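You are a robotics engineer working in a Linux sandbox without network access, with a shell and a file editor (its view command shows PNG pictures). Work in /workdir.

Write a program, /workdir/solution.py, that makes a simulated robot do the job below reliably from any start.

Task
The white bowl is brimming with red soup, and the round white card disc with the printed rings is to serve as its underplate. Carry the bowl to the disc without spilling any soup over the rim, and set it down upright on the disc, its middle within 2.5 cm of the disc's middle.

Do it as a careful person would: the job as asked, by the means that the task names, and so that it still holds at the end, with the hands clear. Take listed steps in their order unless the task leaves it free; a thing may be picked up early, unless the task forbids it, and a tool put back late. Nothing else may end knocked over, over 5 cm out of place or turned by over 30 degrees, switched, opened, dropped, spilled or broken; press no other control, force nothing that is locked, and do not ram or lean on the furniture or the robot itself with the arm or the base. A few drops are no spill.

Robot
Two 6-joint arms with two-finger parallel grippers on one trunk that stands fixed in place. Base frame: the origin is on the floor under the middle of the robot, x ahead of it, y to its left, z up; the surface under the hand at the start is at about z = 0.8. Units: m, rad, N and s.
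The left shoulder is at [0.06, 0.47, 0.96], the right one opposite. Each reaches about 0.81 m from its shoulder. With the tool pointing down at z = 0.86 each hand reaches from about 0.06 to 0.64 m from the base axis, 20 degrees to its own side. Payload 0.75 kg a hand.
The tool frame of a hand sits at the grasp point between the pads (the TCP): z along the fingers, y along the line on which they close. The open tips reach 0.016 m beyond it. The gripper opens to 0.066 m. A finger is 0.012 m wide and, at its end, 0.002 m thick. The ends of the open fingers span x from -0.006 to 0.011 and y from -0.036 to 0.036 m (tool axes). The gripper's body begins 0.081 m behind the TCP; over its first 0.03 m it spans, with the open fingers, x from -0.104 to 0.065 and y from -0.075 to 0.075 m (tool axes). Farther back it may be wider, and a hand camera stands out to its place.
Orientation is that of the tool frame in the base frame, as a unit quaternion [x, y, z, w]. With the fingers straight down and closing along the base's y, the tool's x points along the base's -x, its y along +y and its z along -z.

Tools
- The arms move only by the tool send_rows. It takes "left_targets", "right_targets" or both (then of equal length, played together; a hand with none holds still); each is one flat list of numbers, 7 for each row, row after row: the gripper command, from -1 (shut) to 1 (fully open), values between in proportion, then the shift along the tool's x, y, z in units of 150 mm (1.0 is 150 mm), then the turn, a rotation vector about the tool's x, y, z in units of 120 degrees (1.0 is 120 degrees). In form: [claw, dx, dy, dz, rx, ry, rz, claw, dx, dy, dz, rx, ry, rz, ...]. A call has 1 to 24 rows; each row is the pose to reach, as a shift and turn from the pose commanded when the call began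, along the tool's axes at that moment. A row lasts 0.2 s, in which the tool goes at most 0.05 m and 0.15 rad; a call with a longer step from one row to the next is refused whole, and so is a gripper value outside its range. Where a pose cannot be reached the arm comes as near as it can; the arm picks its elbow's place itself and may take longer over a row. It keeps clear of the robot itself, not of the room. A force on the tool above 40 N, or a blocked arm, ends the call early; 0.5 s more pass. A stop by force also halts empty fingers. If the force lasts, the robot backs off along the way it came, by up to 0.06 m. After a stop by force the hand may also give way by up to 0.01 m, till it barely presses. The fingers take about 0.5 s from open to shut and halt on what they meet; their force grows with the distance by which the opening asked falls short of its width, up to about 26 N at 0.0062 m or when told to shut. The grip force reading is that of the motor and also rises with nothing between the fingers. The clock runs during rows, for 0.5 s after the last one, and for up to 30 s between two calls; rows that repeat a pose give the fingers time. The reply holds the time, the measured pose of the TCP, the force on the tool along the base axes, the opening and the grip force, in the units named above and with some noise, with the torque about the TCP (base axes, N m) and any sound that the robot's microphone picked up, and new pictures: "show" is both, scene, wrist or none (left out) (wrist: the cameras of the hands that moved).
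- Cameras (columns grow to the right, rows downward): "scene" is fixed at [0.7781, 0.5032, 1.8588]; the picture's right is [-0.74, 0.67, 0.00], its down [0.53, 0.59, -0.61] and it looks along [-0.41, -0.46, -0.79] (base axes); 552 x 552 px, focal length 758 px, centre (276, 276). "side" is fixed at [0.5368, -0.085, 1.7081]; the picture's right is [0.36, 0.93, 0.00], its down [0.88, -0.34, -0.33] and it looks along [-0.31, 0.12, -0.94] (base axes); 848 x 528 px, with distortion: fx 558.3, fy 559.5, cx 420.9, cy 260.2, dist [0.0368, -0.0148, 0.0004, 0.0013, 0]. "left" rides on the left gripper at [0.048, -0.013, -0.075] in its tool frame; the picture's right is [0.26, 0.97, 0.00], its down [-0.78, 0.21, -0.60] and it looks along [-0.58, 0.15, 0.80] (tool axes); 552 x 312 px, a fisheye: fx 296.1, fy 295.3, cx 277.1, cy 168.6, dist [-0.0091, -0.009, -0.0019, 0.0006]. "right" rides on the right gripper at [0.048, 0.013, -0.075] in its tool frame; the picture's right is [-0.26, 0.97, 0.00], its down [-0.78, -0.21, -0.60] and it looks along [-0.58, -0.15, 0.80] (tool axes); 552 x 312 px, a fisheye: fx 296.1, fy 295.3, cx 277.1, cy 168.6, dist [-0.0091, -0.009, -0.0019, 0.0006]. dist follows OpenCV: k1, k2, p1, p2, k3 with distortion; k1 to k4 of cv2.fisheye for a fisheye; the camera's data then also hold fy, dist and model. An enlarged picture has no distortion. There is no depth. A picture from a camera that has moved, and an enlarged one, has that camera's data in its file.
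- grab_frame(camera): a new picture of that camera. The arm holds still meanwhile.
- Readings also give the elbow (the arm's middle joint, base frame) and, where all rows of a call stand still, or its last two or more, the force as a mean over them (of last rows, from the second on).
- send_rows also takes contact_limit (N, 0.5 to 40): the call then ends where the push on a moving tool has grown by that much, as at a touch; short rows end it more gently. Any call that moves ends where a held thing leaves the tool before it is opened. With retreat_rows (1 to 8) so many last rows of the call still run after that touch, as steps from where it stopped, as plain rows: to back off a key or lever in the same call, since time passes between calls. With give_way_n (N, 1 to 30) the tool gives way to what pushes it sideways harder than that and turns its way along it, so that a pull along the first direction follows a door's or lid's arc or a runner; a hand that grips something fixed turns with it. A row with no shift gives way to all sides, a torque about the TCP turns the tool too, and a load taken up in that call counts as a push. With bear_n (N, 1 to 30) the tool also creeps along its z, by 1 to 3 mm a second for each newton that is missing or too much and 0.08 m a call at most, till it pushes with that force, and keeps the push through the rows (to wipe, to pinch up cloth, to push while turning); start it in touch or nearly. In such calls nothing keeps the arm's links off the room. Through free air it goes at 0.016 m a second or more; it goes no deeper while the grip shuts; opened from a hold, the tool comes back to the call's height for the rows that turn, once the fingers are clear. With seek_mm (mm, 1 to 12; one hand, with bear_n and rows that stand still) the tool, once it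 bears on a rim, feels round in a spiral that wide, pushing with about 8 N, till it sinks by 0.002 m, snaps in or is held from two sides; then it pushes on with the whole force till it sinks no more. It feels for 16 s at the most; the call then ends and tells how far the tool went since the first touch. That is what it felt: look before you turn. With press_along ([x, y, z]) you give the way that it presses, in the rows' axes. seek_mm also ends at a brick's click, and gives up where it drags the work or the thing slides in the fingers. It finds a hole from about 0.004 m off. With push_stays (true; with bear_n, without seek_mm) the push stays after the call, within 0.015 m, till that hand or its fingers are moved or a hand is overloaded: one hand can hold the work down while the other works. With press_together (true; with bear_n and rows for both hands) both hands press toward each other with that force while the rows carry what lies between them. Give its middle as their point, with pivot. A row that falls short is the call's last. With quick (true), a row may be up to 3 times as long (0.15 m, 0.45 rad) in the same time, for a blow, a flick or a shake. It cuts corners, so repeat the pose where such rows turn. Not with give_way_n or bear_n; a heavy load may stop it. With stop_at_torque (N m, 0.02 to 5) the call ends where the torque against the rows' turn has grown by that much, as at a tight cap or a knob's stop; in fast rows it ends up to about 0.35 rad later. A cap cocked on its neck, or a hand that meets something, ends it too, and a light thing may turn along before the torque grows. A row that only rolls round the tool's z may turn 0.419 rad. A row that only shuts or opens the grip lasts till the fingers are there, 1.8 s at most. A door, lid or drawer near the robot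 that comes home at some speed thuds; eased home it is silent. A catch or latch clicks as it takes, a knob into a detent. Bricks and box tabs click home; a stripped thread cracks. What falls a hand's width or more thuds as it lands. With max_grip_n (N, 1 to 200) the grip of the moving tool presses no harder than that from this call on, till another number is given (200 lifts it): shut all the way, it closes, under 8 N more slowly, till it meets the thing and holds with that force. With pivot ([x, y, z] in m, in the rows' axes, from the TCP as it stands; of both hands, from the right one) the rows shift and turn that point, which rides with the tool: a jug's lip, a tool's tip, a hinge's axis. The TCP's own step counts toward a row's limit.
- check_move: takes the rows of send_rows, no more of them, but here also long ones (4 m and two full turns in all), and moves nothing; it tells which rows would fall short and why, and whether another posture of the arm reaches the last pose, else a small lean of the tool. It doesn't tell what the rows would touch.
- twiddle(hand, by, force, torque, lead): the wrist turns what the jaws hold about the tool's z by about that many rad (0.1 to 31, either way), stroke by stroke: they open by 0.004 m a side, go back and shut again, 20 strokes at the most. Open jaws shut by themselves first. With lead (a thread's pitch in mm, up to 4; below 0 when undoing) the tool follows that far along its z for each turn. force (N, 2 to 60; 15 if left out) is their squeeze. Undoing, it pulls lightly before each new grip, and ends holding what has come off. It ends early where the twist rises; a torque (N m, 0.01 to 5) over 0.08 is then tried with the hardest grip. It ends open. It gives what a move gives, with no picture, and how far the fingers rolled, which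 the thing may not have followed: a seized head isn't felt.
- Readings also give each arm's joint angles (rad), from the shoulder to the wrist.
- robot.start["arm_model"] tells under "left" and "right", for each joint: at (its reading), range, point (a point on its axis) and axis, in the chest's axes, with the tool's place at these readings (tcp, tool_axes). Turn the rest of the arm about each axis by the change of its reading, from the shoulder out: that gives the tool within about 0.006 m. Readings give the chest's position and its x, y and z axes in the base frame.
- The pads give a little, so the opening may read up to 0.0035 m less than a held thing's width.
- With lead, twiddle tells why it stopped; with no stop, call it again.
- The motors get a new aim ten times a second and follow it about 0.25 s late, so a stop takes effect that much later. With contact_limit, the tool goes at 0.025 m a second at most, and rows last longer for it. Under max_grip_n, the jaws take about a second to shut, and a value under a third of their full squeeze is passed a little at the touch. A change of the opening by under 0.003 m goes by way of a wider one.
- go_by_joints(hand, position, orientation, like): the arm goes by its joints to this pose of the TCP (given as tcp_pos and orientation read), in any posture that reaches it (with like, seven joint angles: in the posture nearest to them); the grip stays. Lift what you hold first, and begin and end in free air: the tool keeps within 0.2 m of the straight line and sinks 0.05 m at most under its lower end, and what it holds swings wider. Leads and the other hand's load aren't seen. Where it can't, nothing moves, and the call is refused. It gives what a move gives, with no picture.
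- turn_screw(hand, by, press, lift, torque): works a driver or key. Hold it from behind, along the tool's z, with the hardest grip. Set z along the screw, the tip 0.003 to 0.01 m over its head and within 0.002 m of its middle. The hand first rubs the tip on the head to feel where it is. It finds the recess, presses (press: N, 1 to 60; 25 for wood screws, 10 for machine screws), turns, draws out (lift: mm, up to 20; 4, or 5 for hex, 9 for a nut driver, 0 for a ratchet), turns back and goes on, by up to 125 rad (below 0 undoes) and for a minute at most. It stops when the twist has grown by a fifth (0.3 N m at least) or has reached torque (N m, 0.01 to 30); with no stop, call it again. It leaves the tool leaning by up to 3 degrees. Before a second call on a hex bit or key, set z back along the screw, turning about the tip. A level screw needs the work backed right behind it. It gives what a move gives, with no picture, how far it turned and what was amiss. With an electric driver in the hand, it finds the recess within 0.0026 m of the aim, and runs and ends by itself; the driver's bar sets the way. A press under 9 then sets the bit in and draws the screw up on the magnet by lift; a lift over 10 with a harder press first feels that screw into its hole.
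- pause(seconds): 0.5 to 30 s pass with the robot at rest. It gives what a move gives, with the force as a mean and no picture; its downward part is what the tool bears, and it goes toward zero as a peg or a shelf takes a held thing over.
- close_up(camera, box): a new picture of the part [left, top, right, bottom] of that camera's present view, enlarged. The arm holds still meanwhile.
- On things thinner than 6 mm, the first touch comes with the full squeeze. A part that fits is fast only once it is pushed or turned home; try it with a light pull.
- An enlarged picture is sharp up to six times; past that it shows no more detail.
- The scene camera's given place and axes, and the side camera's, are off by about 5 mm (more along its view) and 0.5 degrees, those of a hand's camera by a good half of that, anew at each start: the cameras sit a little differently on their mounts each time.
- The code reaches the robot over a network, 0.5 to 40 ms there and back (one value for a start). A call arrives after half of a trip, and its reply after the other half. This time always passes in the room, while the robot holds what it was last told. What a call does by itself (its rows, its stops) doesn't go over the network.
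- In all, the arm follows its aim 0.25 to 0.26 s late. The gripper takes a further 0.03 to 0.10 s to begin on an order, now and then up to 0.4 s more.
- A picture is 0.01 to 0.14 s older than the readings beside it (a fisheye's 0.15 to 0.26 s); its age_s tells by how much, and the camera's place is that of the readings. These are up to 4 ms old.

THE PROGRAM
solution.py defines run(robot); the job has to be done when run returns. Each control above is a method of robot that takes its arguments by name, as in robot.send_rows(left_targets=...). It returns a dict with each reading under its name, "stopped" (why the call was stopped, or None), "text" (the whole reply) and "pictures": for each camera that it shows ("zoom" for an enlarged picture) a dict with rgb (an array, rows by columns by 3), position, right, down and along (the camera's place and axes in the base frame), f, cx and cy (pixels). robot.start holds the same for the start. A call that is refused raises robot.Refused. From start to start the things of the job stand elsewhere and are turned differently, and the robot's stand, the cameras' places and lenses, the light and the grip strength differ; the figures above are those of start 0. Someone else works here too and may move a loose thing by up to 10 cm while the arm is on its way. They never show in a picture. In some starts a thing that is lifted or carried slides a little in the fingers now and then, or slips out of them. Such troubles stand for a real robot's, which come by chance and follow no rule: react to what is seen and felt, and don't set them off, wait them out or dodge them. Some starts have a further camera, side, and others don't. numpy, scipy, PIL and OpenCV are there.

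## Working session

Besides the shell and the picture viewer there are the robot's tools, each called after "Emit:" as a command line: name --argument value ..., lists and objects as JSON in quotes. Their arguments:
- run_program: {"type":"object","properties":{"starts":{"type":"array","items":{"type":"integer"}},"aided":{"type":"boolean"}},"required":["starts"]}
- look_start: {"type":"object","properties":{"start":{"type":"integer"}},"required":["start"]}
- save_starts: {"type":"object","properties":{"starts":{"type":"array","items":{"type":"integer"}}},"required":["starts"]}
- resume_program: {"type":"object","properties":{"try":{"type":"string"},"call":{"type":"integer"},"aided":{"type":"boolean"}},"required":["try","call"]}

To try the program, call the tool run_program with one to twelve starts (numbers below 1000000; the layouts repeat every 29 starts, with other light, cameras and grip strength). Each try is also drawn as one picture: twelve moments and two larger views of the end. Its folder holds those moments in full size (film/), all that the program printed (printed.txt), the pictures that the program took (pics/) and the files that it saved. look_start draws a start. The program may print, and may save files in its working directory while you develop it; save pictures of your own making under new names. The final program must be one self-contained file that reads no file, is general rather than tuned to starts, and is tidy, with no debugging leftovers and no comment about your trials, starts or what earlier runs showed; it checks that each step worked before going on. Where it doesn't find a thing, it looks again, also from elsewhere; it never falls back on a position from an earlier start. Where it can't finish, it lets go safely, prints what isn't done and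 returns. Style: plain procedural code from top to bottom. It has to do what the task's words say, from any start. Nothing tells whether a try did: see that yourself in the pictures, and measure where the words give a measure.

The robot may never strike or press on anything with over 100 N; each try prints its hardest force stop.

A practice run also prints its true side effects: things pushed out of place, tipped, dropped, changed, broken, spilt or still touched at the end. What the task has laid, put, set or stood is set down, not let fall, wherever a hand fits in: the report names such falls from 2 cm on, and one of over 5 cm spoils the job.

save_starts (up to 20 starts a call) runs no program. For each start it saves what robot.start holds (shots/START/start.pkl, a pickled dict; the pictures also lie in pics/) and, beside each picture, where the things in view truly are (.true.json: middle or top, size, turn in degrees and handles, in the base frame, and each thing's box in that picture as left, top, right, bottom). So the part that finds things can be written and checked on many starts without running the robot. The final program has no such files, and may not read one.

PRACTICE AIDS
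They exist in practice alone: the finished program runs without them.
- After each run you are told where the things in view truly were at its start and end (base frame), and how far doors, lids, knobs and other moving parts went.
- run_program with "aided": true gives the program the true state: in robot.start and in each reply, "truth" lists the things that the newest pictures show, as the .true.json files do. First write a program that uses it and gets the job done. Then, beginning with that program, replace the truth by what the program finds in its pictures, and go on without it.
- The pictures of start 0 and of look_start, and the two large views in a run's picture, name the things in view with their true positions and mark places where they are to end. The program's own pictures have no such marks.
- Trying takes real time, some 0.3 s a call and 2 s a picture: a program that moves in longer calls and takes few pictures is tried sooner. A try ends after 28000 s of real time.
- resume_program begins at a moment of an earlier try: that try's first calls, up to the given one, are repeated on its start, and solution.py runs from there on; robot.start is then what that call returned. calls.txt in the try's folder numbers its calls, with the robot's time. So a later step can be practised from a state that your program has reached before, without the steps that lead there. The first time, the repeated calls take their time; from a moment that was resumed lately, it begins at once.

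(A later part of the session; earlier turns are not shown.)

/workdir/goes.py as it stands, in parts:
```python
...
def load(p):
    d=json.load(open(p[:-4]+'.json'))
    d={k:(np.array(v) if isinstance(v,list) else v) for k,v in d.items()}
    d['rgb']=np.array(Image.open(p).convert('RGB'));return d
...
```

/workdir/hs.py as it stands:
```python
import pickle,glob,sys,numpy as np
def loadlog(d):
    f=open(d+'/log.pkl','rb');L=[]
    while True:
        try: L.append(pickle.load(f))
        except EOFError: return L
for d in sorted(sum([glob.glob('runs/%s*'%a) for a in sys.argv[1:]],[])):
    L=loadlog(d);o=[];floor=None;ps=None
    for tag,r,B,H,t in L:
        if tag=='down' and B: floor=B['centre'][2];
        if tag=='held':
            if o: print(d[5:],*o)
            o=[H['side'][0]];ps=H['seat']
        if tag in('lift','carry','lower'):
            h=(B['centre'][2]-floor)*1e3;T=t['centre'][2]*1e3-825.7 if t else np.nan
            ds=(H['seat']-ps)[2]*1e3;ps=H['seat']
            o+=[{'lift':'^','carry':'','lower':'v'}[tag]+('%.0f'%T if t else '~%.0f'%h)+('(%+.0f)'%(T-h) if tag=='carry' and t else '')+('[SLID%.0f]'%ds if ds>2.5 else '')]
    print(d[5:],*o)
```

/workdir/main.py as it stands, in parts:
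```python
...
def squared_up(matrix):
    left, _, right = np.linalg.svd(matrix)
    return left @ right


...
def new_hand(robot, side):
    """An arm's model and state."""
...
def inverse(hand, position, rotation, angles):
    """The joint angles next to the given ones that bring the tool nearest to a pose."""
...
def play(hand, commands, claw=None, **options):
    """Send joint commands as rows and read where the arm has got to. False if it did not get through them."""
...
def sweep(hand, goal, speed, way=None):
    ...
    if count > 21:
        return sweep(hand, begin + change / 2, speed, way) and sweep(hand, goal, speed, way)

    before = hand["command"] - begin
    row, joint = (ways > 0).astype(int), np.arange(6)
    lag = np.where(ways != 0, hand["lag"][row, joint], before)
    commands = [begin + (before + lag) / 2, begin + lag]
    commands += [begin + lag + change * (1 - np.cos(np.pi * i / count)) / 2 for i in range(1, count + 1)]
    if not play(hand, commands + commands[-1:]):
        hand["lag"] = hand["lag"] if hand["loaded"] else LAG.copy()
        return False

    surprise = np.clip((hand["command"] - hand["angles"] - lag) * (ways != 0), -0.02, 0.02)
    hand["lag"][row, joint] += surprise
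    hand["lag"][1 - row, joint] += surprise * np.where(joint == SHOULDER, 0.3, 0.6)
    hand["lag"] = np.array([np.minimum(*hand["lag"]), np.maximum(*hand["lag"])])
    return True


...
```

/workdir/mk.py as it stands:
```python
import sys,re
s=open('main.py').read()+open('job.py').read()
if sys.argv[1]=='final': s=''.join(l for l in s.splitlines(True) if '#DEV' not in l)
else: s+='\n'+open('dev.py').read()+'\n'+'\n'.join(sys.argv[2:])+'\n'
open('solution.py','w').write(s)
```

Emit:
run_program --starts '[104]' --aided true

```text
start 104: the program ran to its end; ended at 199 s after 174 calls; force stops 0; side effects: none; picture: runs/037_start104/film.png
truly, at the start (base frame, m): bead bowl middle [0.518, -0.089, 0.826], turned -76.0 degrees; braiding disc middle [0.629, 0.045, 0.801], turned -89.0 degrees; gift box lid middle [0.595, 0.305, 0.824], turned -86.0 degrees; gift box middle [0.595, 0.305, 0.815], turned -86.0 degrees; dip dish middle [0.705, 0.25, 0.815], turned -90.0 degrees; copper wire reel middle [0.69, 0.335, 0.81], turned -90.0 degrees; spray bottle middle [0.355, 0.575, 0.935], turned -180.0 degrees; silver bangle middle [0.595, 0.48, 0.804], turned -90.0 degrees; tweezers middle [0.762, 0.107, 0.803], turned -90.0 degrees; tweezer leg middle [0.773, 0.109, 0.803], turned to -0.0 degrees (shut 0.0, open 8.0); head pin middle [0.763, 0.062, 0.803], turned -90.0 degrees; head pin middle [0.765, 0.057, 0.803], turned -90.0 degrees; head pin middle [0.765, 0.054, 0.803], turned -90.0 degrees; sponge middle [0.465, 0.575, 0.816]
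truly, at the end (base frame, m): bead bowl middle [0.627, 0.047, 0.827], turned -47.0 degrees; braiding disc middle [0.631, 0.043, 0.801], turned -89.0 degrees; chasing hammer middle [0.323, -0.747, 0.812], turned 88.0 degrees; gift box lid middle [0.595, 0.305, 0.824], turned -86.0 degrees; gift box middle [0.595, 0.305, 0.815], turned -86.0 degrees; steel bench block middle [0.595, -0.52, 0.81], turned -85.0 degrees; order card middle [0.435, -0.685, 0.8], turned -87.0 degrees; resin pendant middle [0.663, 0.423, 0.803], turned -30.0 degrees
truly, parts that move: tweezer leg turns from 0 (shut) to 8 (open) degrees: -0 at the start, -0 to -0 on the way, -0 at the end; eye pin bag zip turns from 0 (shut) to 80 (open) degrees: -0 at the start, -0 to -0 on the way, -0 at the end; dark bracelet last link turns from 0 (shut) to 100 (open) degrees: -0 at the start, -0 to -0 on the way, -0 at the end; earring hook turns from 0 (shut) to 80 (open) degrees: 0 at the start, 0 to 0 on the way, 0 at the end; dark bracelet tenth link turns from 0 (shut) to 100 (open) degrees: -0 at the start, -0 to -0 on the way, -0 at the end; head pin bag zip turns from 0 (shut) to 80 (open) degrees: -0 at the start, -0 to -0 on the way, -0 at the end; amber bracelet first link turns from 0 (shut) to 100 (open) degrees: -0 at the start, -0 to -0 on the way, -0 at the end; amber bracelet second link turns from 0 (shut) to 100 (open) degrees: -0 at the start, -0 to -0 on the way, -0 at the end
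The bowl stands on the disc, about 3 mm from its middle.
```

```bash
cd /workdir; grep -v '^look\|^standing' runs/037_start104/log.txt | cut -c1-200; python3 hs.py 037; python3 sm.py 037
```

```text
SURVEY [ 0.522 -0.092 0.851] [0.633 0.041 0.802] miss 173.1
h100 r t13 z938.2 el82 lag [ 0.4 -0.2 -0.4] F16 op66.3/0 | n 67 63 tilt [ 0.1 -0. ] c [ 1.3 56.9 114.2] [ 3.9 14.2] at [521 -86 843] | [518 -89 826] 0 -76.0
h45 r t15 z882.2 el84 lag [ 0.5 0.4 -0.2] F5 op66.3/0 | n 63 62 tilt [ 0.2 -0.1] c [ 5.1 51.2 55.5] [ 0.3 16.4] at [518 -83 844] | [518 -89 826] 0 -76.0
down r t20 z836.3 el72 lag [ 0.5 -0.5 0.3] F20 op32.3/0 | n 35 41 tilt [0.3 0.4] c [ 2.7 54.5 -0.8] [0.3 6.5] at [516 -83 844] | [518 -89 826] 0 -76.0
touch r t23 z839.4 el71 lag [ 0.4 0.3 -0.1] F10 op4.4/31 | [518 -90 827] 2 -79.0
laid r t28 z834.8 el82 lag [-1.5 0.6 -0.4] F17 op4.3/4 | [519 -90 826] 0 -80.0
held r t34 z835.6 el82 lag [-1.2 0.3 -0.1] F7 op4.1/33 | n 40 44 tilt [0. 0.7] c [-0.2 54. 5.9] [-0.2 16.1] at [517 -82 845] | [519 -90 826] 1 -80.0
lift r t37 z836.9 el82 lag [-1.7 -0.1 -0.3] F10 op3.9/33 | n 37 44 tilt [-0.1 1.4] c [-0.3 54.2 7.2] [-0.2 17.3] at [519 -81 846] | [521 -90 826] 2 -80.0
lift r t40 z838.7 el82 lag [-1.7 0.1 -0.9] F8 op3.7/33 | n 38 40 tilt [-0.2 1.6] c [-0.6 54.4 8.2] [-0.4 18.3] at [522 -79 848] | [524 -88 828] 2 -80.0
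lift r t44 z841.3 el82 lag [-1.7 0. -0.5] F13 op3.7/32 | n 39 43 tilt [-0.1 0. ] c [-0.1 54.1 8.1] [-0.4 18.6] at [527 -76 852] | [529 -85 832] 0 -80.0
lift r t47 z840.0 el82 lag [-2. -0.2 0. ] F14 op3.7/32 | n 38 43 tilt [-0. 0.6] c [-0.5 54.2 8.3] [-0.2 18.5] at [525 -78 850] | [527 -87 830] 1 -80.0
plan [0.626 0.052 0.795] [4.60000000e-01 1.66533454e-16]
carry r t52 z839.9 el82 lag [-2.2 0.3 -0.7] F13 op3.7/32 | n 38 38 tilt [-0.2 0.3] c [-0.3 54.2 8.3] [-0.3 18.4] at [505 -54 850] | [508 -63 831] 0 -72.0
carry r t56 z840.3 el81 lag [-0.1 -0.5 -0.3] F18 op3.7/33 | n 38 31 tilt [-0.1 0.4] c [-0.7 54.3 8.3] [-0.3 18.3] at [482 -28 850] | [485 -36 831] 0 -68.0
carry r t60 z842.7 el80 lag [ 0. -0.6 -0.2] F19 op3.7/33 | n 38 32 tilt [0. 0.3] c [-0.3 54.7 8.3] [-0.1 18.7] at [461 0 853] | [465 -9 834] 0 -64.0
lower r t64 z838.9 el79 lag [-0. 0.2 -0.8] F2 op3.7/33 | n 38 34 tilt [0.1 0.1] c [-0.3 54.3 8.5] [-0.2 18.7] at [460 1 849] | [464 -8 830] 0 -64.0
lower r t66 z835.1 el80 lag [-0. 0.1 -0.6] F1 op3.7/33 | n 38 34 tilt [0.1 0.2] c [-0.3 54.7 8.5] [ 0.1 18.4] at [460 1 845] | [464 -8 826] 0 -64.0
lower r t69 z834.2 el80 lag [ 0.3 -0. -0.4] F9 op3.7/33 | n 39 33 tilt [0.1 0. ] c [ 0.1 54.2 8.3] [-0.1 18.6] at [460 2 844] | [464 -7 826] 0 -64.0
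lower r t72 z833.9 el80 lag [ 0.6 -0.1 -0.3] F10 op3.7/34 | n 39 32 tilt [ 0.1 -0.3] c [-0.2 54.3 7.2] [-0.6 18.7] at [461 2 845] | [465 -6 826] 1 -64.0
open r t76 z832.6 el80 lag [ 0.4 -0.1 -0.2] F9 op11.7/0 | [465 -6 826] 0 -64.0
SURVEY [0.462 0.002 0.844] [0.625 0.053 0.795] miss 170.6
h100 l t92 z934.4 el77 lag [ 0.6 -0.2 -0.4] F20 op66.0/0 | n 55 63 tilt [0.1 0. ] c [ 5.4 -65.3 97.8] [ -1.6 -15.6] at [464 -8 858] | [465 -6 826] 0 -64.0
h45 l t95 z894.0 el74 lag [ 0.7 -0.5 0. ] F18 op66.0/0 | n 55 67 tilt [0.3 0. ] c [ -3.5 -53.9 54. ] [ 0.4 -15.6] at [465 -7 857] | [465 -6 826] 0 -64.0
down l t99 z850.4 el59 lag [ 0.4 -0.2 0. ] F23 op32.0/0 | n 44 47 tilt [ 0.4 -0.3] c [ 3.2 -54.9 1.2] [ 0.2 -5.9] at [466 -6 856] | [465 -6 826] 0 -64.0
touch l t101 z850.4 el59 lag [ 0.4 -0.1 -0. ] F21 op5.8/3 | [465 -6 826] 0 -64.0
laid l t106 z844.5 el73 lag [-1.6 0.6 -0.2] F19 op3.6/2 | [465 -6 826] 0 -64.0
held l t113 z845.0 el73 lag [-1.4 0.4 -0.2] F8 op3.5/33 | n 34 40 tilt [ 0.2 -0.3] c [ 3.4 -54.8 3.5] [ -0.2 -15.8] at [465 -4 858] | [465 -6 826] 0 -65.0
lift l t116 z846.5 el73 lag [-1.8 0.3 -0.7] F4 op3.5/32 | n 35 39 tilt [ 0.3 -1.1] c [ 3.7 -55. 3.7] [ -0.1 -16. ] at [464 -4 858] | [464 -4 826] 1 -65.0
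lift l t119 z847.5 el73 lag [-1.9 0.2 -0.7] F13 op3.5/33 | n 34 40 tilt [-0. -1.1] c [ 3.3 -55.3 4.3] [ -0.1 -16.7] at [465 -6 860] | [464 -7 827] 1 -64.0
lift l t122 z848.9 el73 lag [-2. 0.2 -0.9] F5 op3.5/33 | n 34 39 tilt [ 0. -0.7] c [ 3.6 -55.1 5. ] [ 0. -16.8] at [466 -8 861] | [466 -9 829] 1 -64.0
lift l t125 z849.9 el73 lag [-2.1 0.1 -0.7] F9 op3.5/33 | n 34 39 tilt [ 0.1 -0.5] c [ 4. -55.1 4.7] [ -0. -17.1] at [467 -8 862] | [466 -10 830] 0 -64.0
plan [0.629 0.045 0.807] None
carry l t129 z850.1 el70 lag [ 0.1 -0.7 0.1] F22 op3.5/33 | n 33 40 tilt [-0.2 0.3] c [ 3.7 -54.9 4.4] [ -0.2 -17.1] at [498 2 864] | [498 0 832] 1 -58.0
carry l t134 z850.5 el64 lag [ 0.2 -0.7 -0.1] F21 op3.5/33 | n 33 42 tilt [0. 0.2] c [ 3.6 -54.7 4.6] [ -0.2 -16.7] at [529 15 863] | [530 13 832] 0 -55.0
carry l t138 z850.9 el57 lag [ 0. -0.5 -0.2] F26 op3.5/33 | n 34 33 tilt [-0.3 0. ] c [ 3.5 -55. 4.9] [ -0.4 -16.9] at [561 26 864] | [561 24 832] 0 -52.0
carry l t145 z847.8 el52 lag [-0. -0.1 -0.7] F11 op3.5/32 | n 34 31 tilt [ 0.1 -0.4] c [ 3.6 -55. 5. ] [ -0.1 -17. ] at [580 35 860] | [580 33 828] 0 -50.0
carry l t152 z848.7 el46 lag [-0.3 0.2 -0.6] F19 op3.5/33 | n 33 35 tilt [ 0.3 -0.3] c [ 4. -54.7 4.9] [ -0.1 -16.9] at [597 41 861] | [597 39 829] 0 -49.0
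carry l t158 z851.4 el41 lag [-0.4 0.7 -0.9] F10 op3.5/33 | n 33 36 tilt [ 0. -0.1] c [ 3.6 -54.6 4.3] [ -0.2 -17.1] at [610 45 864] | [611 43 832] 0 -48.0
carry l t166 z848.7 el35 lag [-0.4 0.5 -0.8] F4 op3.5/33 | n 34 32 tilt [-0.4 -0.1] c [ 3.9 -54.6 4.2] [ -0.5 -17.3] at [622 48 862] | [623 46 829] 0 -47.0
lower l t170 z846.0 el35 lag [-0.2 0.3 -0.6] F7 op3.5/33 | n 34 36 tilt [ 0.1 -0.1] c [ 3.7 -55. 4.6] [ -0.1 -17. ] at [624 50 859] | [625 48 827] 0 -47.0
lower l t172 z845.9 el36 lag [ 0.1 0.2 -0.6] F11 op3.5/33 | n 34 36 tilt [0.2 0.2] c [ 3.9 -55. 4.8] [ -0.1 -17. ] at [625 49 859] | [626 48 827] 0 -47.0
lower l t176 z845.8 el35 lag [ 0.3 0.3 -0.7] F21 op3.5/33 | n 34 33 tilt [0.1 0.4] c [ 4. -55.1 4.6] [ -0.1 -17.2] at [626 48 859] | [626 47 827] 1 -47.0
open l t179 z844.7 el35 lag [-0.3 1.1 -0.9] F24 op11.8/0 | [627 47 827] 0 -47.0
SURVEY [0.627 0.048 0.856] [0.629 0.046 0.807] miss 2.9
037_start104 r ^0 ^2 ^6 ^4 5(-1) 5(-1) 8(-1) v4 v0 v0 v0
037_start104 l ^0 ^1 ^3 ^4 6(-1) 6(-1) 6(-1) 2(-2) 3(-2) 6(-2) 3(-3) v1 v1 v1
037_start104 t-3/1 l-1/1 h0/0 [r op4.1/33 cx-0.2 el82] t0/0 l0/0 h-1/0 [l op3.5/33 cx3.4 el73] esttilt1.7 Fmax26 elmin35 nmin33/31 tilt2 z2..8 downs2 plan*2 miss 173.1,170.6,2.9
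```

```bash
cd /workdir; cat goes.py | head -30; cat > rec.py <<'E'
import sys,glob,os,pickle,numpy as np,final_b as S
from goes import load
class R: pass
r=R();st=int(sys.argv[1].split('start')[1])
f=glob.glob('shots/%d/start.pkl'%st) or glob.glob('shots/%d/start.pkl'%(st%29)) or glob.glob('shots/*/start.pkl')
r.start=pickle.load(open(f[0],'rb'))
side=sys.argv[2];H=S.new_hand(r,side)
P0=r.start['pictures'][side];A0=np.stack([P0['right'],P0['down'],P0['along']],1)
from scipy.spatial.transform import Rotation
R0=Rotation.from_quat(r.start[side+'_orientation']).as_matrix();p0=np.array(r.start[side+'_tcp_pos'])
M=R0.T@A0;o=R0.T@(P0['position']-p0)
q=H['angles']
for p in sorted(glob.glob('runs/'+sys.argv[1]+'/pics/*_%s.png'%side))[1:]:
    P=load(p);A=np.stack([P['right'],P['down'],P['along']],1);Rr=S.squared_up(A@M.T);pos=P['position']-Rr@o
    q=S.inverse(H,pos,Rr,q)
    print(os.path.basename(p),(pos*1e3).round(1),np.degrees(q).round(2))
E
python3 rec.py 036_start104 left
```

```text
import sys,glob,json,os,numpy as np,cv2
import solution_a as S
from PIL import Image
def load(p):
    d=json.load(open(p[:-4]+'.json'))
    d={k:(np.array(v) if isinstance(v,list) else v) for k,v in d.items()}
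    d['rgb']=np.array(Image.open(p).convert('RGB'));return d
if __name__=='__main__':
  for d in sorted(sum([glob.glob('runs/%s*'%a) for a in sys.argv[1:]],[])):
    P=[p for p in sorted(glob.glob(d+'/pics/*.png')) if not os.path.basename(p).startswith('000')]
    seq=[];goes=[]
    for p in P:
        n=os.path.basename(p)[:-4].split('_')
        if n[1] in('left','right'):
            j=json.load(open(p[:-4]+'.json'));z=j['position'][2]
            if z>0.985 and (not goes or len(goes[-1])>1): goes.append([])
            if goes: goes[-1].append((n[0],n[1],p))
    print(d[5:],'side' if glob.glob(d+'/pics/000_side.png') else 'NOSIDE',[(g[0][1][0],g[0][0],len(g)) for g in goes])
094_left.png [409.   65.6 933.2] [49.29 26.89 77.7  -0.27 59.47 90.11]
096_left.png [421.7  45.6 894.2] [48.97 33.75 73.79  1.99 56.44 88.59]
100_left.png [431.9  39.7 851.4] [48.67 45.02 60.57  1.53 67.17 88.72]
114_left.png [432.   41.  846.1] [48.63 39.08 74.04  1.64 50.51 88.48]
117_left.png [432.1  38.7 848.7] [48.63 38.97 73.82  2.15 50.39 88.34]
121_left.png [434.   36.4 850.9] [48.65 38.92 73.62  2.14 49.85 88.35]
124_left.png [432.1  38.2 851. ] [48.64 38.78 73.71  2.26 50.57 87.91]
128_left.png [435.4  34.8 853.9] [48.62 38.71 73.56  2.28 49.42 87.86]
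133_left.png [460.9  42.9 849.2] [46.71 41.34 69.6   0.37 50.82 93.41]
138_left.png [490.6  53.2 851.7] [44.01 44.07 63.95  0.23 53.81 93.46]
143_left.png [520.8  61.5 851.7] [41.45 48.1  56.32  0.41 57.51 93.54]
149_left.png [538.   68.  849.4] [39.95 50.84 51.45  0.41 59.92 93.76]
155_left.png [554.9  72.1 851.7] [38.74 53.43 46.1   0.21 62.25 93.27]
161_left.png [569.7  78.1 849.3] [37.46 56.3  40.99  0.35 64.48 93.36]
167_left.png [579.   81.9 846.2] [36.68 59.04 36.14  0.36 66.99 93.46]
171_left.png [577.5  81.  846.9] [36.63 59.05 35.96  1.08 67.39 93.4 ]
174_left.png [576.8  82.5 846.9] [36.59 58.85 36.26  0.94 67.62 93.11]
177_left.png [574.9  83.7 847.4] [36.63 58.71 36.35  0.87 68.26 93.37]
180_left.png [573.7  84.6 848.3] [36.63 58.5  36.5   0.88 68.66 93.44]
184_left.png [572.5  85.4 846.2] [36.63 58.35 37.16  0.89 68.41 93.49]
187_left.png [570.   87.6 849.5] [36.63 57.38 38.35  0.82 68.61 93.47]
190_left.png [570.2  87.3 846.8] [36.62 56.79 40.14  0.87 66.75 93.45]
193_left.png [567.2  89.9 847.4] [36.62 55.16 43.22  0.81 65.17 93.46]
197_left.png [565.4  91.1 848.7] [36.64 54.27 44.7   0.76 64.5  93.47]
200_left.png [564.8  91.3 847.6] [36.68 54.1  45.27  0.69 64.08 93.51]
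203_left.png [562.   92.2 849.5] [36.67 53.49 46.01  1.01 64.35 93.52]
206_left.png [562.9  91.4 847.4] [36.67 53.39 46.71  1.06 63.17 93.52]
210_left.png [562.1  92.4 849.6] [36.66 53.28 46.42  1.01 63.94 93.49]
213_left.png [563.3  91.2 850.6] [36.65 53.23 46.44  1.1  63.45 93.48]
219_left.png [569.1  86.1 865.2] [36.88 54.47 41.35  0.5  66.65 95.21]
225_left.png [577.   79.5 852.5] [36.99 58.21 36.63  0.26 66.96 95.76]
231_left.png [580.6  78.  846.8] [37.02 61.02 32.1  -0.15 69.22 96.74]
234_left.png [581.4  77.5 846.5] [37.   60.98 32.3  -0.1  68.74 96.71]
238_left.png [582.9  76.2 846.2] [ 3.699e+01  6.173e+01  3.091e+01 -4.000e-02  6.919e+01  9.673e+01]
240_left.png [582.9  76.2 846.2] [ 3.699e+01  6.172e+01  3.094e+01 -3.000e-02  6.916e+01  9.673e+01]
```

```bash
cd /workdir; cat > st1.py <<'E'
import pickle,glob,sys,numpy as np
def loadlog(d):
    f=open(d+'/log.pkl','rb');L=[]
    while True:
        try: L.append(pickle.load(f))
        except EOFError: return L
np.set_printoptions(linewidth=200,suppress=True)
for d in sorted(sum([glob.glob('runs/%s*'%a) for a in sys.argv[1:]],[])):
    try: L=loadlog(d)
    except Exception: continue
    o=[]
    for tag,r,B,H,t in L:
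        if tag=='down' and B: floor=B['centre'][2]
        if tag in('carry','lift') and np.degrees(H['angles'][2])<58:
            h=(B['centre'][2]-floor)*1e3;T=t['centre'][2]*1e3-825.7 if t else np.nan
            lag=np.degrees(H['lag'])
            o.append('   %s el%.0f h%.1f T%.0f F%.0f sh[%.2f %.2f] el[%.2f %.2f]'%(tag,np.degrees(H['angles'][2]),h,T,np.linalg.norm(r[H['side']+'_contact_force']),lag[0,1],lag[1,1],lag[0,2],lag[1,2]))
    if len(o)>1: print(d[5:]);print('\n'.join(o))
E
ls runs | cut -c1-3 | uniq -c | tail -16; python3 st1.py 028 029 030 033 034 037
```

```text
      8 022
     12 023
      1 024
      1 025
      1 026
      6 027
      8 028
      1 029
      4 030
     12 031
     12 032
      1 033
      6 034
     12 035
     12 036
      1 037
028_start45
   carry el54 h2.3 T3 F6 sh[-3.00 -0.18] el[-0.75 0.31]
   lift el54 h5.8 T7 F20 sh[-3.20 -0.24] el[-0.30 0.58]
028_start46
   carry el55 h6.2 T5 F25 sh[-2.41 0.04] el[-1.27 -0.57]
   carry el49 h10.6 T10 F2 sh[-2.18 -0.03] el[-0.11 0.31]
   carry el44 h6.8 T6 F15 sh[-1.94 -0.11] el[-0.21 0.24]
   carry el39 h6.9 T6 F30 sh[-1.85 -0.62] el[-0.20 0.68]
   carry el34 h2.2 T1 F11 sh[-1.56 -0.30] el[0.16 0.39]
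   lift el33 h1.7 T1 F15 sh[-2.33 -0.53] el[0.91 1.03]
   lift el34 h1.7 T1 F9 sh[-2.07 -0.45] el[-0.13 0.40]
   lift el32 h14.0 T14 F12 sh[-1.98 -0.42] el[1.01 1.09]
030_start49
   carry el57 h8.9 T9 F27 sh[-1.93 -0.63] el[0.05 0.63]
   carry el52 h7.0 T7 F27 sh[-2.09 -0.65] el[-0.30 0.10]
   carry el47 h10.1 T11 F2 sh[-2.60 -0.91] el[0.99 1.18]
030_start50
   carry el58 h6.6 T7 F26 sh[-2.85 -0.22] el[-0.56 0.05]
   carry el56 h5.3 T6 F18 sh[-2.70 -0.46] el[-1.26 -0.29]
   carry el52 h13.1 T14 F6 sh[-2.71 -0.45] el[0.17 0.87]
   carry el49 h5.8 T6 F16 sh[-2.69 -0.27] el[-0.53 -0.04]
   carry el44 h6.9 T7 F31 sh[-3.02 -0.74] el[-0.40 0.22]
034_start17
   carry el55 h5.9 T5 F26 sh[-2.91 -0.34] el[0.30 0.97]
   carry el51 h4.3 T3 F14 sh[-2.66 -0.20] el[-0.10 0.36]
   carry el46 h5.9 T4 F21 sh[-2.43 -0.09] el[-0.58 -0.13]
   carry el40 h7.7 T7 F14 sh[-2.35 -0.33] el[0.12 0.75]
   carry el35 h5.4 T4 F4 sh[-1.95 -0.19] el[0.24 0.57]
034_start68
   carry el56 h7.1 T11 F30 sh[-2.13 -0.36] el[-0.55 0.10]
   carry el51 h10.2 T14 F4 sh[-2.27 -0.23] el[-0.13 0.41]
   carry el45 h2.0 T6 F24 sh[-2.92 -1.15] el[0.55 1.37]
   lift el45 h6.5 T11 F9 sh[-3.12 -1.21] el[0.83 1.54]
034_start74
   carry el53 h48.8 T1 F5 sh[-3.08 -0.05] el[-0.41 0.64]
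   carry el57 h6.6 T7 F28 sh[-3.07 -0.40] el[-0.45 0.61]
   carry el52 h1.3 T2 F28 sh[-2.88 -0.57] el[-0.97 0.14]
   lift el51 h13.1 T14 F12 sh[-2.83 -0.56] el[0.02 0.73]
034_start75
   carry el57 h6.1 T5 F17 sh[-2.82 -0.39] el[-0.18 0.57]
   carry el52 h5.2 T5 F21 sh[-2.56 -0.04] el[-1.38 -0.67]
   carry el46 h1.9 T1 F10 sh[-2.48 -0.69] el[0.12 0.61]
   lift el45 h6.6 T6 F7 sh[-2.57 -0.72] el[0.47 0.82]
   carry el40 h9.1 T8 F6 sh[-2.31 -0.40] el[-0.36 0.14]
   carry el34 h3.2 T2 F31 sh[-2.01 -0.72] el[-0.15 0.43]
   lift el33 h10.3 T9 F8 sh[-2.12 -0.75] el[0.54 0.84]
034_start79
   carry el57 h8.6 T10 F29 sh[-2.60 0.33] el[-0.73 0.19]
   carry el53 h4.7 T6 F3 sh[-2.68 0.25] el[-0.52 0.10]
   carry el48 h3.8 T5 F29 sh[-2.44 0.17] el[-1.47 -0.55]
   carry el43 h8.0 T10 F2 sh[-2.55 0.08] el[-0.37 0.29]
   carry el39 h5.2 T7 F32 sh[-2.70 -0.01] el[-1.24 -0.35]
037_start104
   carry el57 h7.7 T6 F26 sh[-2.18 0.04] el[-0.55 0.08]
   carry el52 h4.1 T2 F11 sh[-2.10 -0.04] el[-0.40 -0.02]
   carry el46 h5.1 T3 F19 sh[-2.08 -0.33] el[-0.09 0.26]
   carry el41 h8.5 T6 F10 sh[-1.96 -0.43] el[0.37 0.74]
   carry el35 h5.9 T3 F4 sh[-1.64 -0.35] el[0.16 0.40]
```

```bash
cd /workdir; cp main.py main_b.py; cp job.py job_b.py; python3 - <<'E'
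s=open('main.py').read()
s=s.replace('''    if not play(hand, commands + commands[-1:]):
        hand["lag"] = hand["lag"] if''','''    dev_j = np.array(hand["reply"][hand["side"] + "_joint angles"])  #DEV
    if not play(hand, commands + commands[-1:]):
        log_sweep(hand, begin, goal, ways, lag, dev_j, False)  #DEV
        hand["lag"] = hand["lag"] if''')
s=s.replace('''    surprise = np.clip((hand["command"]''','''    log_sweep(hand, begin, goal, ways, lag, dev_j, True)  #DEV
    surprise = np.clip((hand["command"]''')
open('main.py','w').write(s)
open('dev.py','a').write('''
def log_sweep(hand,begin,goal,ways,lag,j0,done):
    r=hand['reply'];n=hand['side']
    pickle.dump(dict(side=n,loaded=hand['loaded'],t=r['clock'],begin=begin,goal=goal,ways=ways,lag=lag,j0=j0,j1=np.array(r[n+'_joint angles']),end=hand['angles'],command=hand['command'],F=np.array(r[n+'_contact_force']),done=done,z=hand['position'][2]),open('sweeps.pkl','ab'))
''')
E
python3 mk.py dev; grep -n "log_sweep" solution.py
```

```text
201:        log_sweep(hand, begin, goal, ways, lag, dev_j, False)  #DEV
205:    log_sweep(hand, begin, goal, ways, lag, dev_j, True)  #DEV
795:def log_sweep(hand,begin,goal,ways,lag,j0,done):
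```

Emit:
run_program --starts '[17,46,75,79,68,74]' --aided true

```text
start 17: the program ran to its end; ended at 215 s after 186 calls; force stops 0; side effects: none; picture: runs/038_start17/film.png
truly, at the start (base frame, m): bead bowl middle [0.518, -0.089, 0.826], turned -76.0 degrees; braiding disc middle [0.629, 0.045, 0.801], turned -89.0 degrees
truly, at the end (base frame, m): bead bowl middle [0.627, 0.045, 0.827], turned -47.0 degrees; braiding disc middle [0.631, 0.043, 0.801], turned -89.0 degrees; spray bottle middle [0.355, 0.575, 0.935], turned -180.0 degrees; sponge middle [0.465, 0.575, 0.816]; chasing hammer middle [0.323, -0.747, 0.812], turned 88.0 degrees; gift box lid middle [0.595, 0.305, 0.824], turned -86.0 degrees; silver bangle middle [0.595, 0.48, 0.804], turned -90.0 degrees; steel bench block middle [0.595, -0.52, 0.81], turned -85.0 degrees; order card middle [0.435, -0.685, 0.8], turned -87.0 degrees; gift box middle [0.595, 0.305, 0.815], turned -86.0 degrees; rubber stamp middle [0.59, -0.63, 0.839], turned -10.0 degrees
truly, parts that move: dark bracelet fifth link turns from 0 (shut) to 100 (open) degrees: -0 at the start, -0 to -0 on the way, -0 at the end; dark bracelet fourth link turns from 0 (shut) to 100 (open) degrees: -0 at the start, -0 to -0 on the way, -0 at the end; dark bracelet eighth link turns from 0 (shut) to 100 (open) degrees: 0 at the start, 0 to 0 on the way, 0 at the end; dark bracelet seventh link turns from 0 (shut) to 100 (open) degrees: -0 at the start, -0 to -0 on the way, -0 at the end; eye pin bag zip turns from 0 (shut) to 80 (open) degrees: -0 at the start, -0 to -0 on the way, -0 at the end; dark bracelet last link turns from 0 (shut) to 100 (open) degrees: -0 at the start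, -0 to -0 on the way, -0 at the end; earring hook turns from 0 (shut) to 80 (open) degrees: 0 at the start, 0 to 0 on the way, 0 at the end; dark bracelet tenth link turns from 0 (shut) to 100 (open) degrees: -0 at the start, -0 to -0 on the way, -0 at the end
The bowl stands on the disc, about 3 mm from its middle.

start 46: the program ran to its end; ended at 370 s after 315 calls; force stops 0; side effects: none; picture: runs/038_start46/film.png
truly, at the start (base frame, m): bead bowl middle [0.518, -0.089, 0.826], turned -76.0 degrees; braiding disc middle [0.629, 0.045, 0.801], turned -89.0 degrees; gift box lid middle [0.595, 0.305, 0.824], turned -86.0 degrees; gift box middle [0.595, 0.305, 0.815], turned -86.0 degrees; dip dish middle [0.705, 0.25, 0.815], turned -90.0 degrees
truly, at the end (base frame, m): bead bowl middle [0.629, 0.047, 0.827], turned -42.0 degrees; braiding disc middle [0.631, 0.045, 0.801], turned -88.0 degrees; spray bottle middle [0.355, 0.575, 0.935], turned -180.0 degrees; sponge middle [0.465, 0.575, 0.816]; measuring jug middle [0.385, 0.72, 0.872], turned 110.0 degrees; chasing hammer middle [0.323, -0.747, 0.812], turned 88.0 degrees; gift box lid middle [0.595, 0.305, 0.824], turned -86.0 degrees; silver bangle middle [0.595, 0.48, 0.804], turned -90.0 degrees; steel bench block middle [0.595, -0.52, 0.81], turned -85.0 degrees; gift box middle [0.595, 0.305, 0.815], turned -86.0 degrees; order card middle [0.435, -0.685, 0.8], turned -87.0 degrees; rubber stamp middle [0.59, -0.63, 0.839], turned -10.0 degrees; resin pendant middle [0.663, 0.423, 0.803], turned -30.0 degrees
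truly, parts that move: dark bracelet fifth link turns from 0 (shut) to 100 (open) degrees: -0 at the start, -0 to -0 on the way, -0 at the end; dark bracelet fourth link turns from 0 (shut) to 100 (open) degrees: -0 at the start, -0 to -0 on the way, -0 at the end; dark bracelet seventh link turns from 0 (shut) to 100 (open) degrees: -0 at the start, -0 to -0 on the way, -0 at the end; eye pin bag zip turns from 0 (shut) to 80 (open) degrees: -0 at the start, -0 to -0 on the way, -0 at the end; dark bracelet last link turns from 0 (shut) to 100 (open) degrees: -0 at the start, -0 to -0 on the way, -0 at the end; earring hook turns from 0 (shut) to 80 (open) degrees: 0 at the start, 0 to 0 on the way, 0 at the end; dark bracelet tenth link turns from 0 (shut) to 100 (open) degrees: -0 at the start, -0 to -0 on the way, -0 at the end; dark bracelet ninth link turns from 0 (shut) to 100 (open) degrees: -0 at the start, -0 to -0 on the way, -0 at the end
The bowl stands on the disc, about 3 mm from its middle.

start 75: the program ran to its end; ended at 434 s after 434 calls; force stops 27, the hardest at 40 N; side effects: spilled 4 ml or g; spilled 4 ml, and the words allow no drop; something was spilt; picture: runs/038_start75/film.png
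truly, at the start (base frame, m): bead bowl middle [0.518, -0.089, 0.826], turned -76.0 degrees; braiding disc middle [0.629, 0.045, 0.801], turned -89.0 degrees
truly, at the end (base frame, m): bead bowl middle [0.619, 0.044, 0.827], turned -45.0 degrees; braiding disc middle [0.62, 0.045, 0.801], turned -99.0 degrees; spray bottle trigger middle [0.392, 0.575, 1.025], turned to -0.0 degrees (shut 0.0, open 20.0); spray bottle middle [0.355, 0.575, 0.935], turned 180.0 degrees; sponge middle [0.465, 0.575, 0.816]; measuring jug middle [0.385, 0.72, 0.872], turned 110.0 degrees; gift box lid middle [0.595, 0.305, 0.824], turned -86.0 degrees; chasing hammer middle [0.323, -0.747, 0.812], turned 88.0 degrees; silver bangle middle [0.595, 0.48, 0.804], turned -90.0 degrees; gift box middle [0.595, 0.305, 0.815], turned -86.0 degrees; steel bench block middle [0.595, -0.52, 0.81], turned -85.0 degrees; order card middle [0.435, -0.685, 0.8], turned -87.0 degrees; resin pendant middle [0.663, 0.423, 0.803], turned -30.0 degrees
truly, parts that move: spray bottle trigger turns from 0 (shut) to 20 (open) degrees: -0 at the start, -0 to -0 on the way, -0 at the end; eye pin bag zip turns from 0 (shut) to 80 (open) degrees: -0 at the start, -0 to -0 on the way, -0 at the end; dark bracelet last link turns from 0 (shut) to 100 (open) degrees: -0 at the start, -0 to -0 on the way, -0 at the end; earring hook turns from 0 (shut) to 80 (open) degrees: 0 at the start, 0 to 0 on the way, 0 at the end; dark bracelet ninth link turns from 0 (shut) to 100 (open) degrees: -0 at the start, -0 to -0 on the way, -0 at the end; dark bracelet tenth link turns from 0 (shut) to 100 (open) degrees: -0 at the start, -0 to -0 on the way, -0 at the end; tweezer leg turns from 0 (shut) to 8 (open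) degrees: -0 at the start, -0 to -0 on the way, -0 at the end; head pin bag zip turns from 0 (shut) to 80 (open) degrees: -0 at the start, -0 to -0 on the way, -0 at the end
The bowl stands on the disc, about 4 mm from its middle.

start 79: the program ran to its end; ended at 116 s after 102 calls; force stops 0; side effects: none; picture: runs/038_start79/film.png
truly, at the start (base frame, m): bead bowl middle [0.454, -0.054, 0.826], turned 1.0 degrees; braiding disc middle [0.648, 0.108, 0.801], turned -94.0 degrees; gift box lid middle [0.595, 0.355, 0.824], turned -86.0 degrees; gift box middle [0.595, 0.355, 0.815], turned -86.0 degrees; spray bottle trigger middle [0.392, 0.625, 1.025], turned to -0.0 degrees (shut 0.0, open 20.0); dip dish middle [0.705, 0.3, 0.815], turned -90.0 degrees; copper wire reel middle [0.69, 0.385, 0.81], turned -90.0 degrees; spray bottle middle [0.355, 0.625, 0.935], turned 180.0 degrees
truly, at the end (base frame, m): bead bowl middle [0.651, 0.107, 0.827], turned 19.0 degrees; braiding disc middle [0.649, 0.107, 0.801], turned -94.0 degrees; spray bottle trigger middle [0.392, 0.625, 1.025], turned to -0.0 degrees (shut 0.0, open 20.0); spray bottle middle [0.355, 0.625, 0.935], turned 180.0 degrees; chasing hammer middle [0.323, -0.697, 0.812], turned 88.0 degrees; sponge middle [0.465, 0.625, 0.816]; order card middle [0.435, -0.635, 0.8], turned -87.0 degrees; gift box lid middle [0.595, 0.355, 0.824], turned -86.0 degrees; steel bench block middle [0.595, -0.47, 0.81], turned -85.0 degrees; gift box middle [0.595, 0.355, 0.815], turned -86.0 degrees; rubber stamp middle [0.59, -0.58, 0.839], turned -10.0 degrees; silver bangle middle [0.595, 0.53, 0.804], turned -90.0 degrees; measuring jug middle [0.385, 0.77, 0.872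], turned 110.0 degrees
truly, parts that move: spray bottle trigger turns from 0 (shut) to 20 (open) degrees: -0 at the start, -0 to -0 on the way, -0 at the end; tweezer leg turns from 0 (shut) to 8 (open) degrees: -0 at the start, -0 to -0 on the way, -0 at the end; dark bracelet last link turns from 0 (shut) to 100 (open) degrees: -0 at the start, -0 to -0 on the way, -0 at the end; eye pin bag zip turns from 0 (shut) to 80 (open) degrees: -0 at the start, -0 to -0 on the way, -0 at the end; head pin bag zip turns from 0 (shut) to 80 (open) degrees: -0 at the start, -0 to -0 on the way, -0 at the end; amber bracelet first link turns from 0 (shut) to 100 (open) degrees: -0 at the start, -0 to -0 on the way, -0 at the end; amber bracelet second link turns from 0 (shut) to 100 (open) degrees: -0 at the start, -0 to -0 on the way, -0 at the end
The bowl stands on the disc, about 3 mm from its middle.

start 68: the program ran to its end; ended at 137 s after 126 calls; force stops 0; side effects: none; picture: runs/038_start68/film.png
truly, at the start (base frame, m): bead bowl middle [0.424, -0.229, 0.826], turned 161.0 degrees; braiding disc middle [0.555, -0.004, 0.801], turned 37.0 degrees; steel bench block middle [0.545, -0.52, 0.81], turned -85.0 degrees; copper blank middle [0.615, -0.525, 0.801], turned -90.0 degrees; leather tag middle [0.662, -0.474, 0.801], turned -96.0 degrees; rubber stamp middle [0.54, -0.63, 0.839], turned -10.0 degrees; gift box lid middle [0.545, 0.305, 0.824], turned -86.0 degrees; eye pin bag middle [0.717, -0.158, 0.801], turned -90.0 degrees; leather tag middle [0.7, -0.47, 0.801], turned -82.0 degrees
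truly, at the end (base frame, m): bead bowl middle [0.555, -0.006, 0.827], turned -173.0 degrees; braiding disc middle [0.556, -0.003, 0.801], turned 37.0 degrees; spray bottle trigger middle [0.342, 0.575, 1.025], turned to -0.0 degrees (shut 0.0, open 20.0); spray bottle middle [0.305, 0.575, 0.935], turned 180.0 degrees; sponge middle [0.415, 0.575, 0.816]; gift box lid middle [0.545, 0.305, 0.824], turned -86.0 degrees; measuring jug middle [0.335, 0.72, 0.872], turned 110.0 degrees; silver bangle middle [0.545, 0.48, 0.804], turned -90.0 degrees; steel bench block middle [0.545, -0.52, 0.81], turned -85.0 degrees; gift box middle [0.545, 0.305, 0.815], turned -86.0 degrees; chasing hammer middle [0.273, -0.747, 0.812], turned 88.0 degrees; order card middle [0.385, -0.685, 0.8], turned -87.0 degrees; resin pendant middle [0.613, 0.423, 0.803], turned -30.0 degrees; rubber stamp middle [0.54, -0.63, 0.839], turned -10.0 degrees; silver ring middle [0.615, 0.48, 0.803], turned -90.0 degrees; copper blank middle [0.615, -0.525, 0.801], turned -90.0 degrees
truly, parts that move: spray bottle trigger turns from 0 (shut) to 20 (open) degrees: -0 at the start, -0 to -0 on the way, -0 at the end; eye pin bag zip turns from 0 (shut) to 80 (open) degrees: -0 at the start, -0 to -0 on the way, -0 at the end; dark bracelet last link turns from 0 (shut) to 100 (open) degrees: -0 at the start, -0 to -0 on the way, -0 at the end; earring hook turns from 0 (shut) to 80 (open) degrees: 0 at the start, 0 to 0 on the way, 0 at the end; dark bracelet tenth link turns from 0 (shut) to 100 (open) degrees: -0 at the start, -0 to -0 on the way, -0 at the end; green bag zip turns from 0 (shut) to 80 (open) degrees: -0 at the start, -0 to -0 on the way, -0 at the end; dark bracelet fifth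 link turns from 0 (shut) to 100 (open) degrees: -0 at the start, -0 to -0 on the way, -0 at the end; tweezer leg turns from 0 (shut) to 8 (open) degrees: -0 at the start, -0 to -0 on the way, -0 at the end
The bowl stands on the disc, about 2 mm from its middle.

start 74: the program ran to its end; ended at 100 s after 85 calls; force stops 0; side effects: none; picture: runs/038_start74/film.png
truly, at the start (base frame, m): bead bowl middle [0.487, -0.023, 0.826], turned -26.0 degrees; braiding disc middle [0.542, 0.008, 0.801], turned -177.0 degrees; steel bench block middle [0.595, -0.52, 0.81], turned -85.0 degrees; crimp bead packet middle [0.745, -0.096, 0.802], turned -90.0 degrees; eye pin bag middle [0.768, -0.158, 0.801], turned -90.0 degrees
truly, at the end (base frame, m): bead bowl middle [0.539, 0.007, 0.827], turned -20.0 degrees; braiding disc middle [0.54, 0.004, 0.801], turned 180.0 degrees; spray bottle trigger middle [0.392, 0.575, 1.025], turned to -0.0 degrees (shut 0.0, open 20.0); spray bottle middle [0.355, 0.575, 0.935], turned -180.0 degrees; sponge middle [0.465, 0.575, 0.816]; measuring jug middle [0.385, 0.72, 0.872], turned 110.0 degrees; chasing hammer middle [0.323, -0.747, 0.812], turned 88.0 degrees; gift box lid middle [0.595, 0.305, 0.824], turned -86.0 degrees; silver bangle middle [0.595, 0.48, 0.804], turned -90.0 degrees; steel bench block middle [0.595, -0.52, 0.81], turned -85.0 degrees; gift box middle [0.595, 0.305, 0.815], turned -86.0 degrees; order card middle [0.435, -0.685, 0.8], turned -87.0 degrees; rubber stamp middle [0.59, -0.63, 0.839], turned -10.0 degrees; resin pendant middle [0.663, 0.423, 0.803], turned -30.0 degrees
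truly, parts that move: spray bottle trigger turns from 0 (shut) to 20 (open) degrees: -0 at the start, -0 to -0 on the way, -0 at the end; tweezer leg turns from 0 (shut) to 8 (open) degrees: -0 at the start, -0 to -0 on the way, -0 at the end; head pin bag zip turns from 0 (shut) to 80 (open) degrees: -0 at the start, -0 to -0 on the way, -0 at the end; dark bracelet last link turns from 0 (shut) to 100 (open) degrees: -0 at the start, -0 to -0 on the way, -0 at the end
The bowl stands on the disc, about 2 mm from its middle.
```

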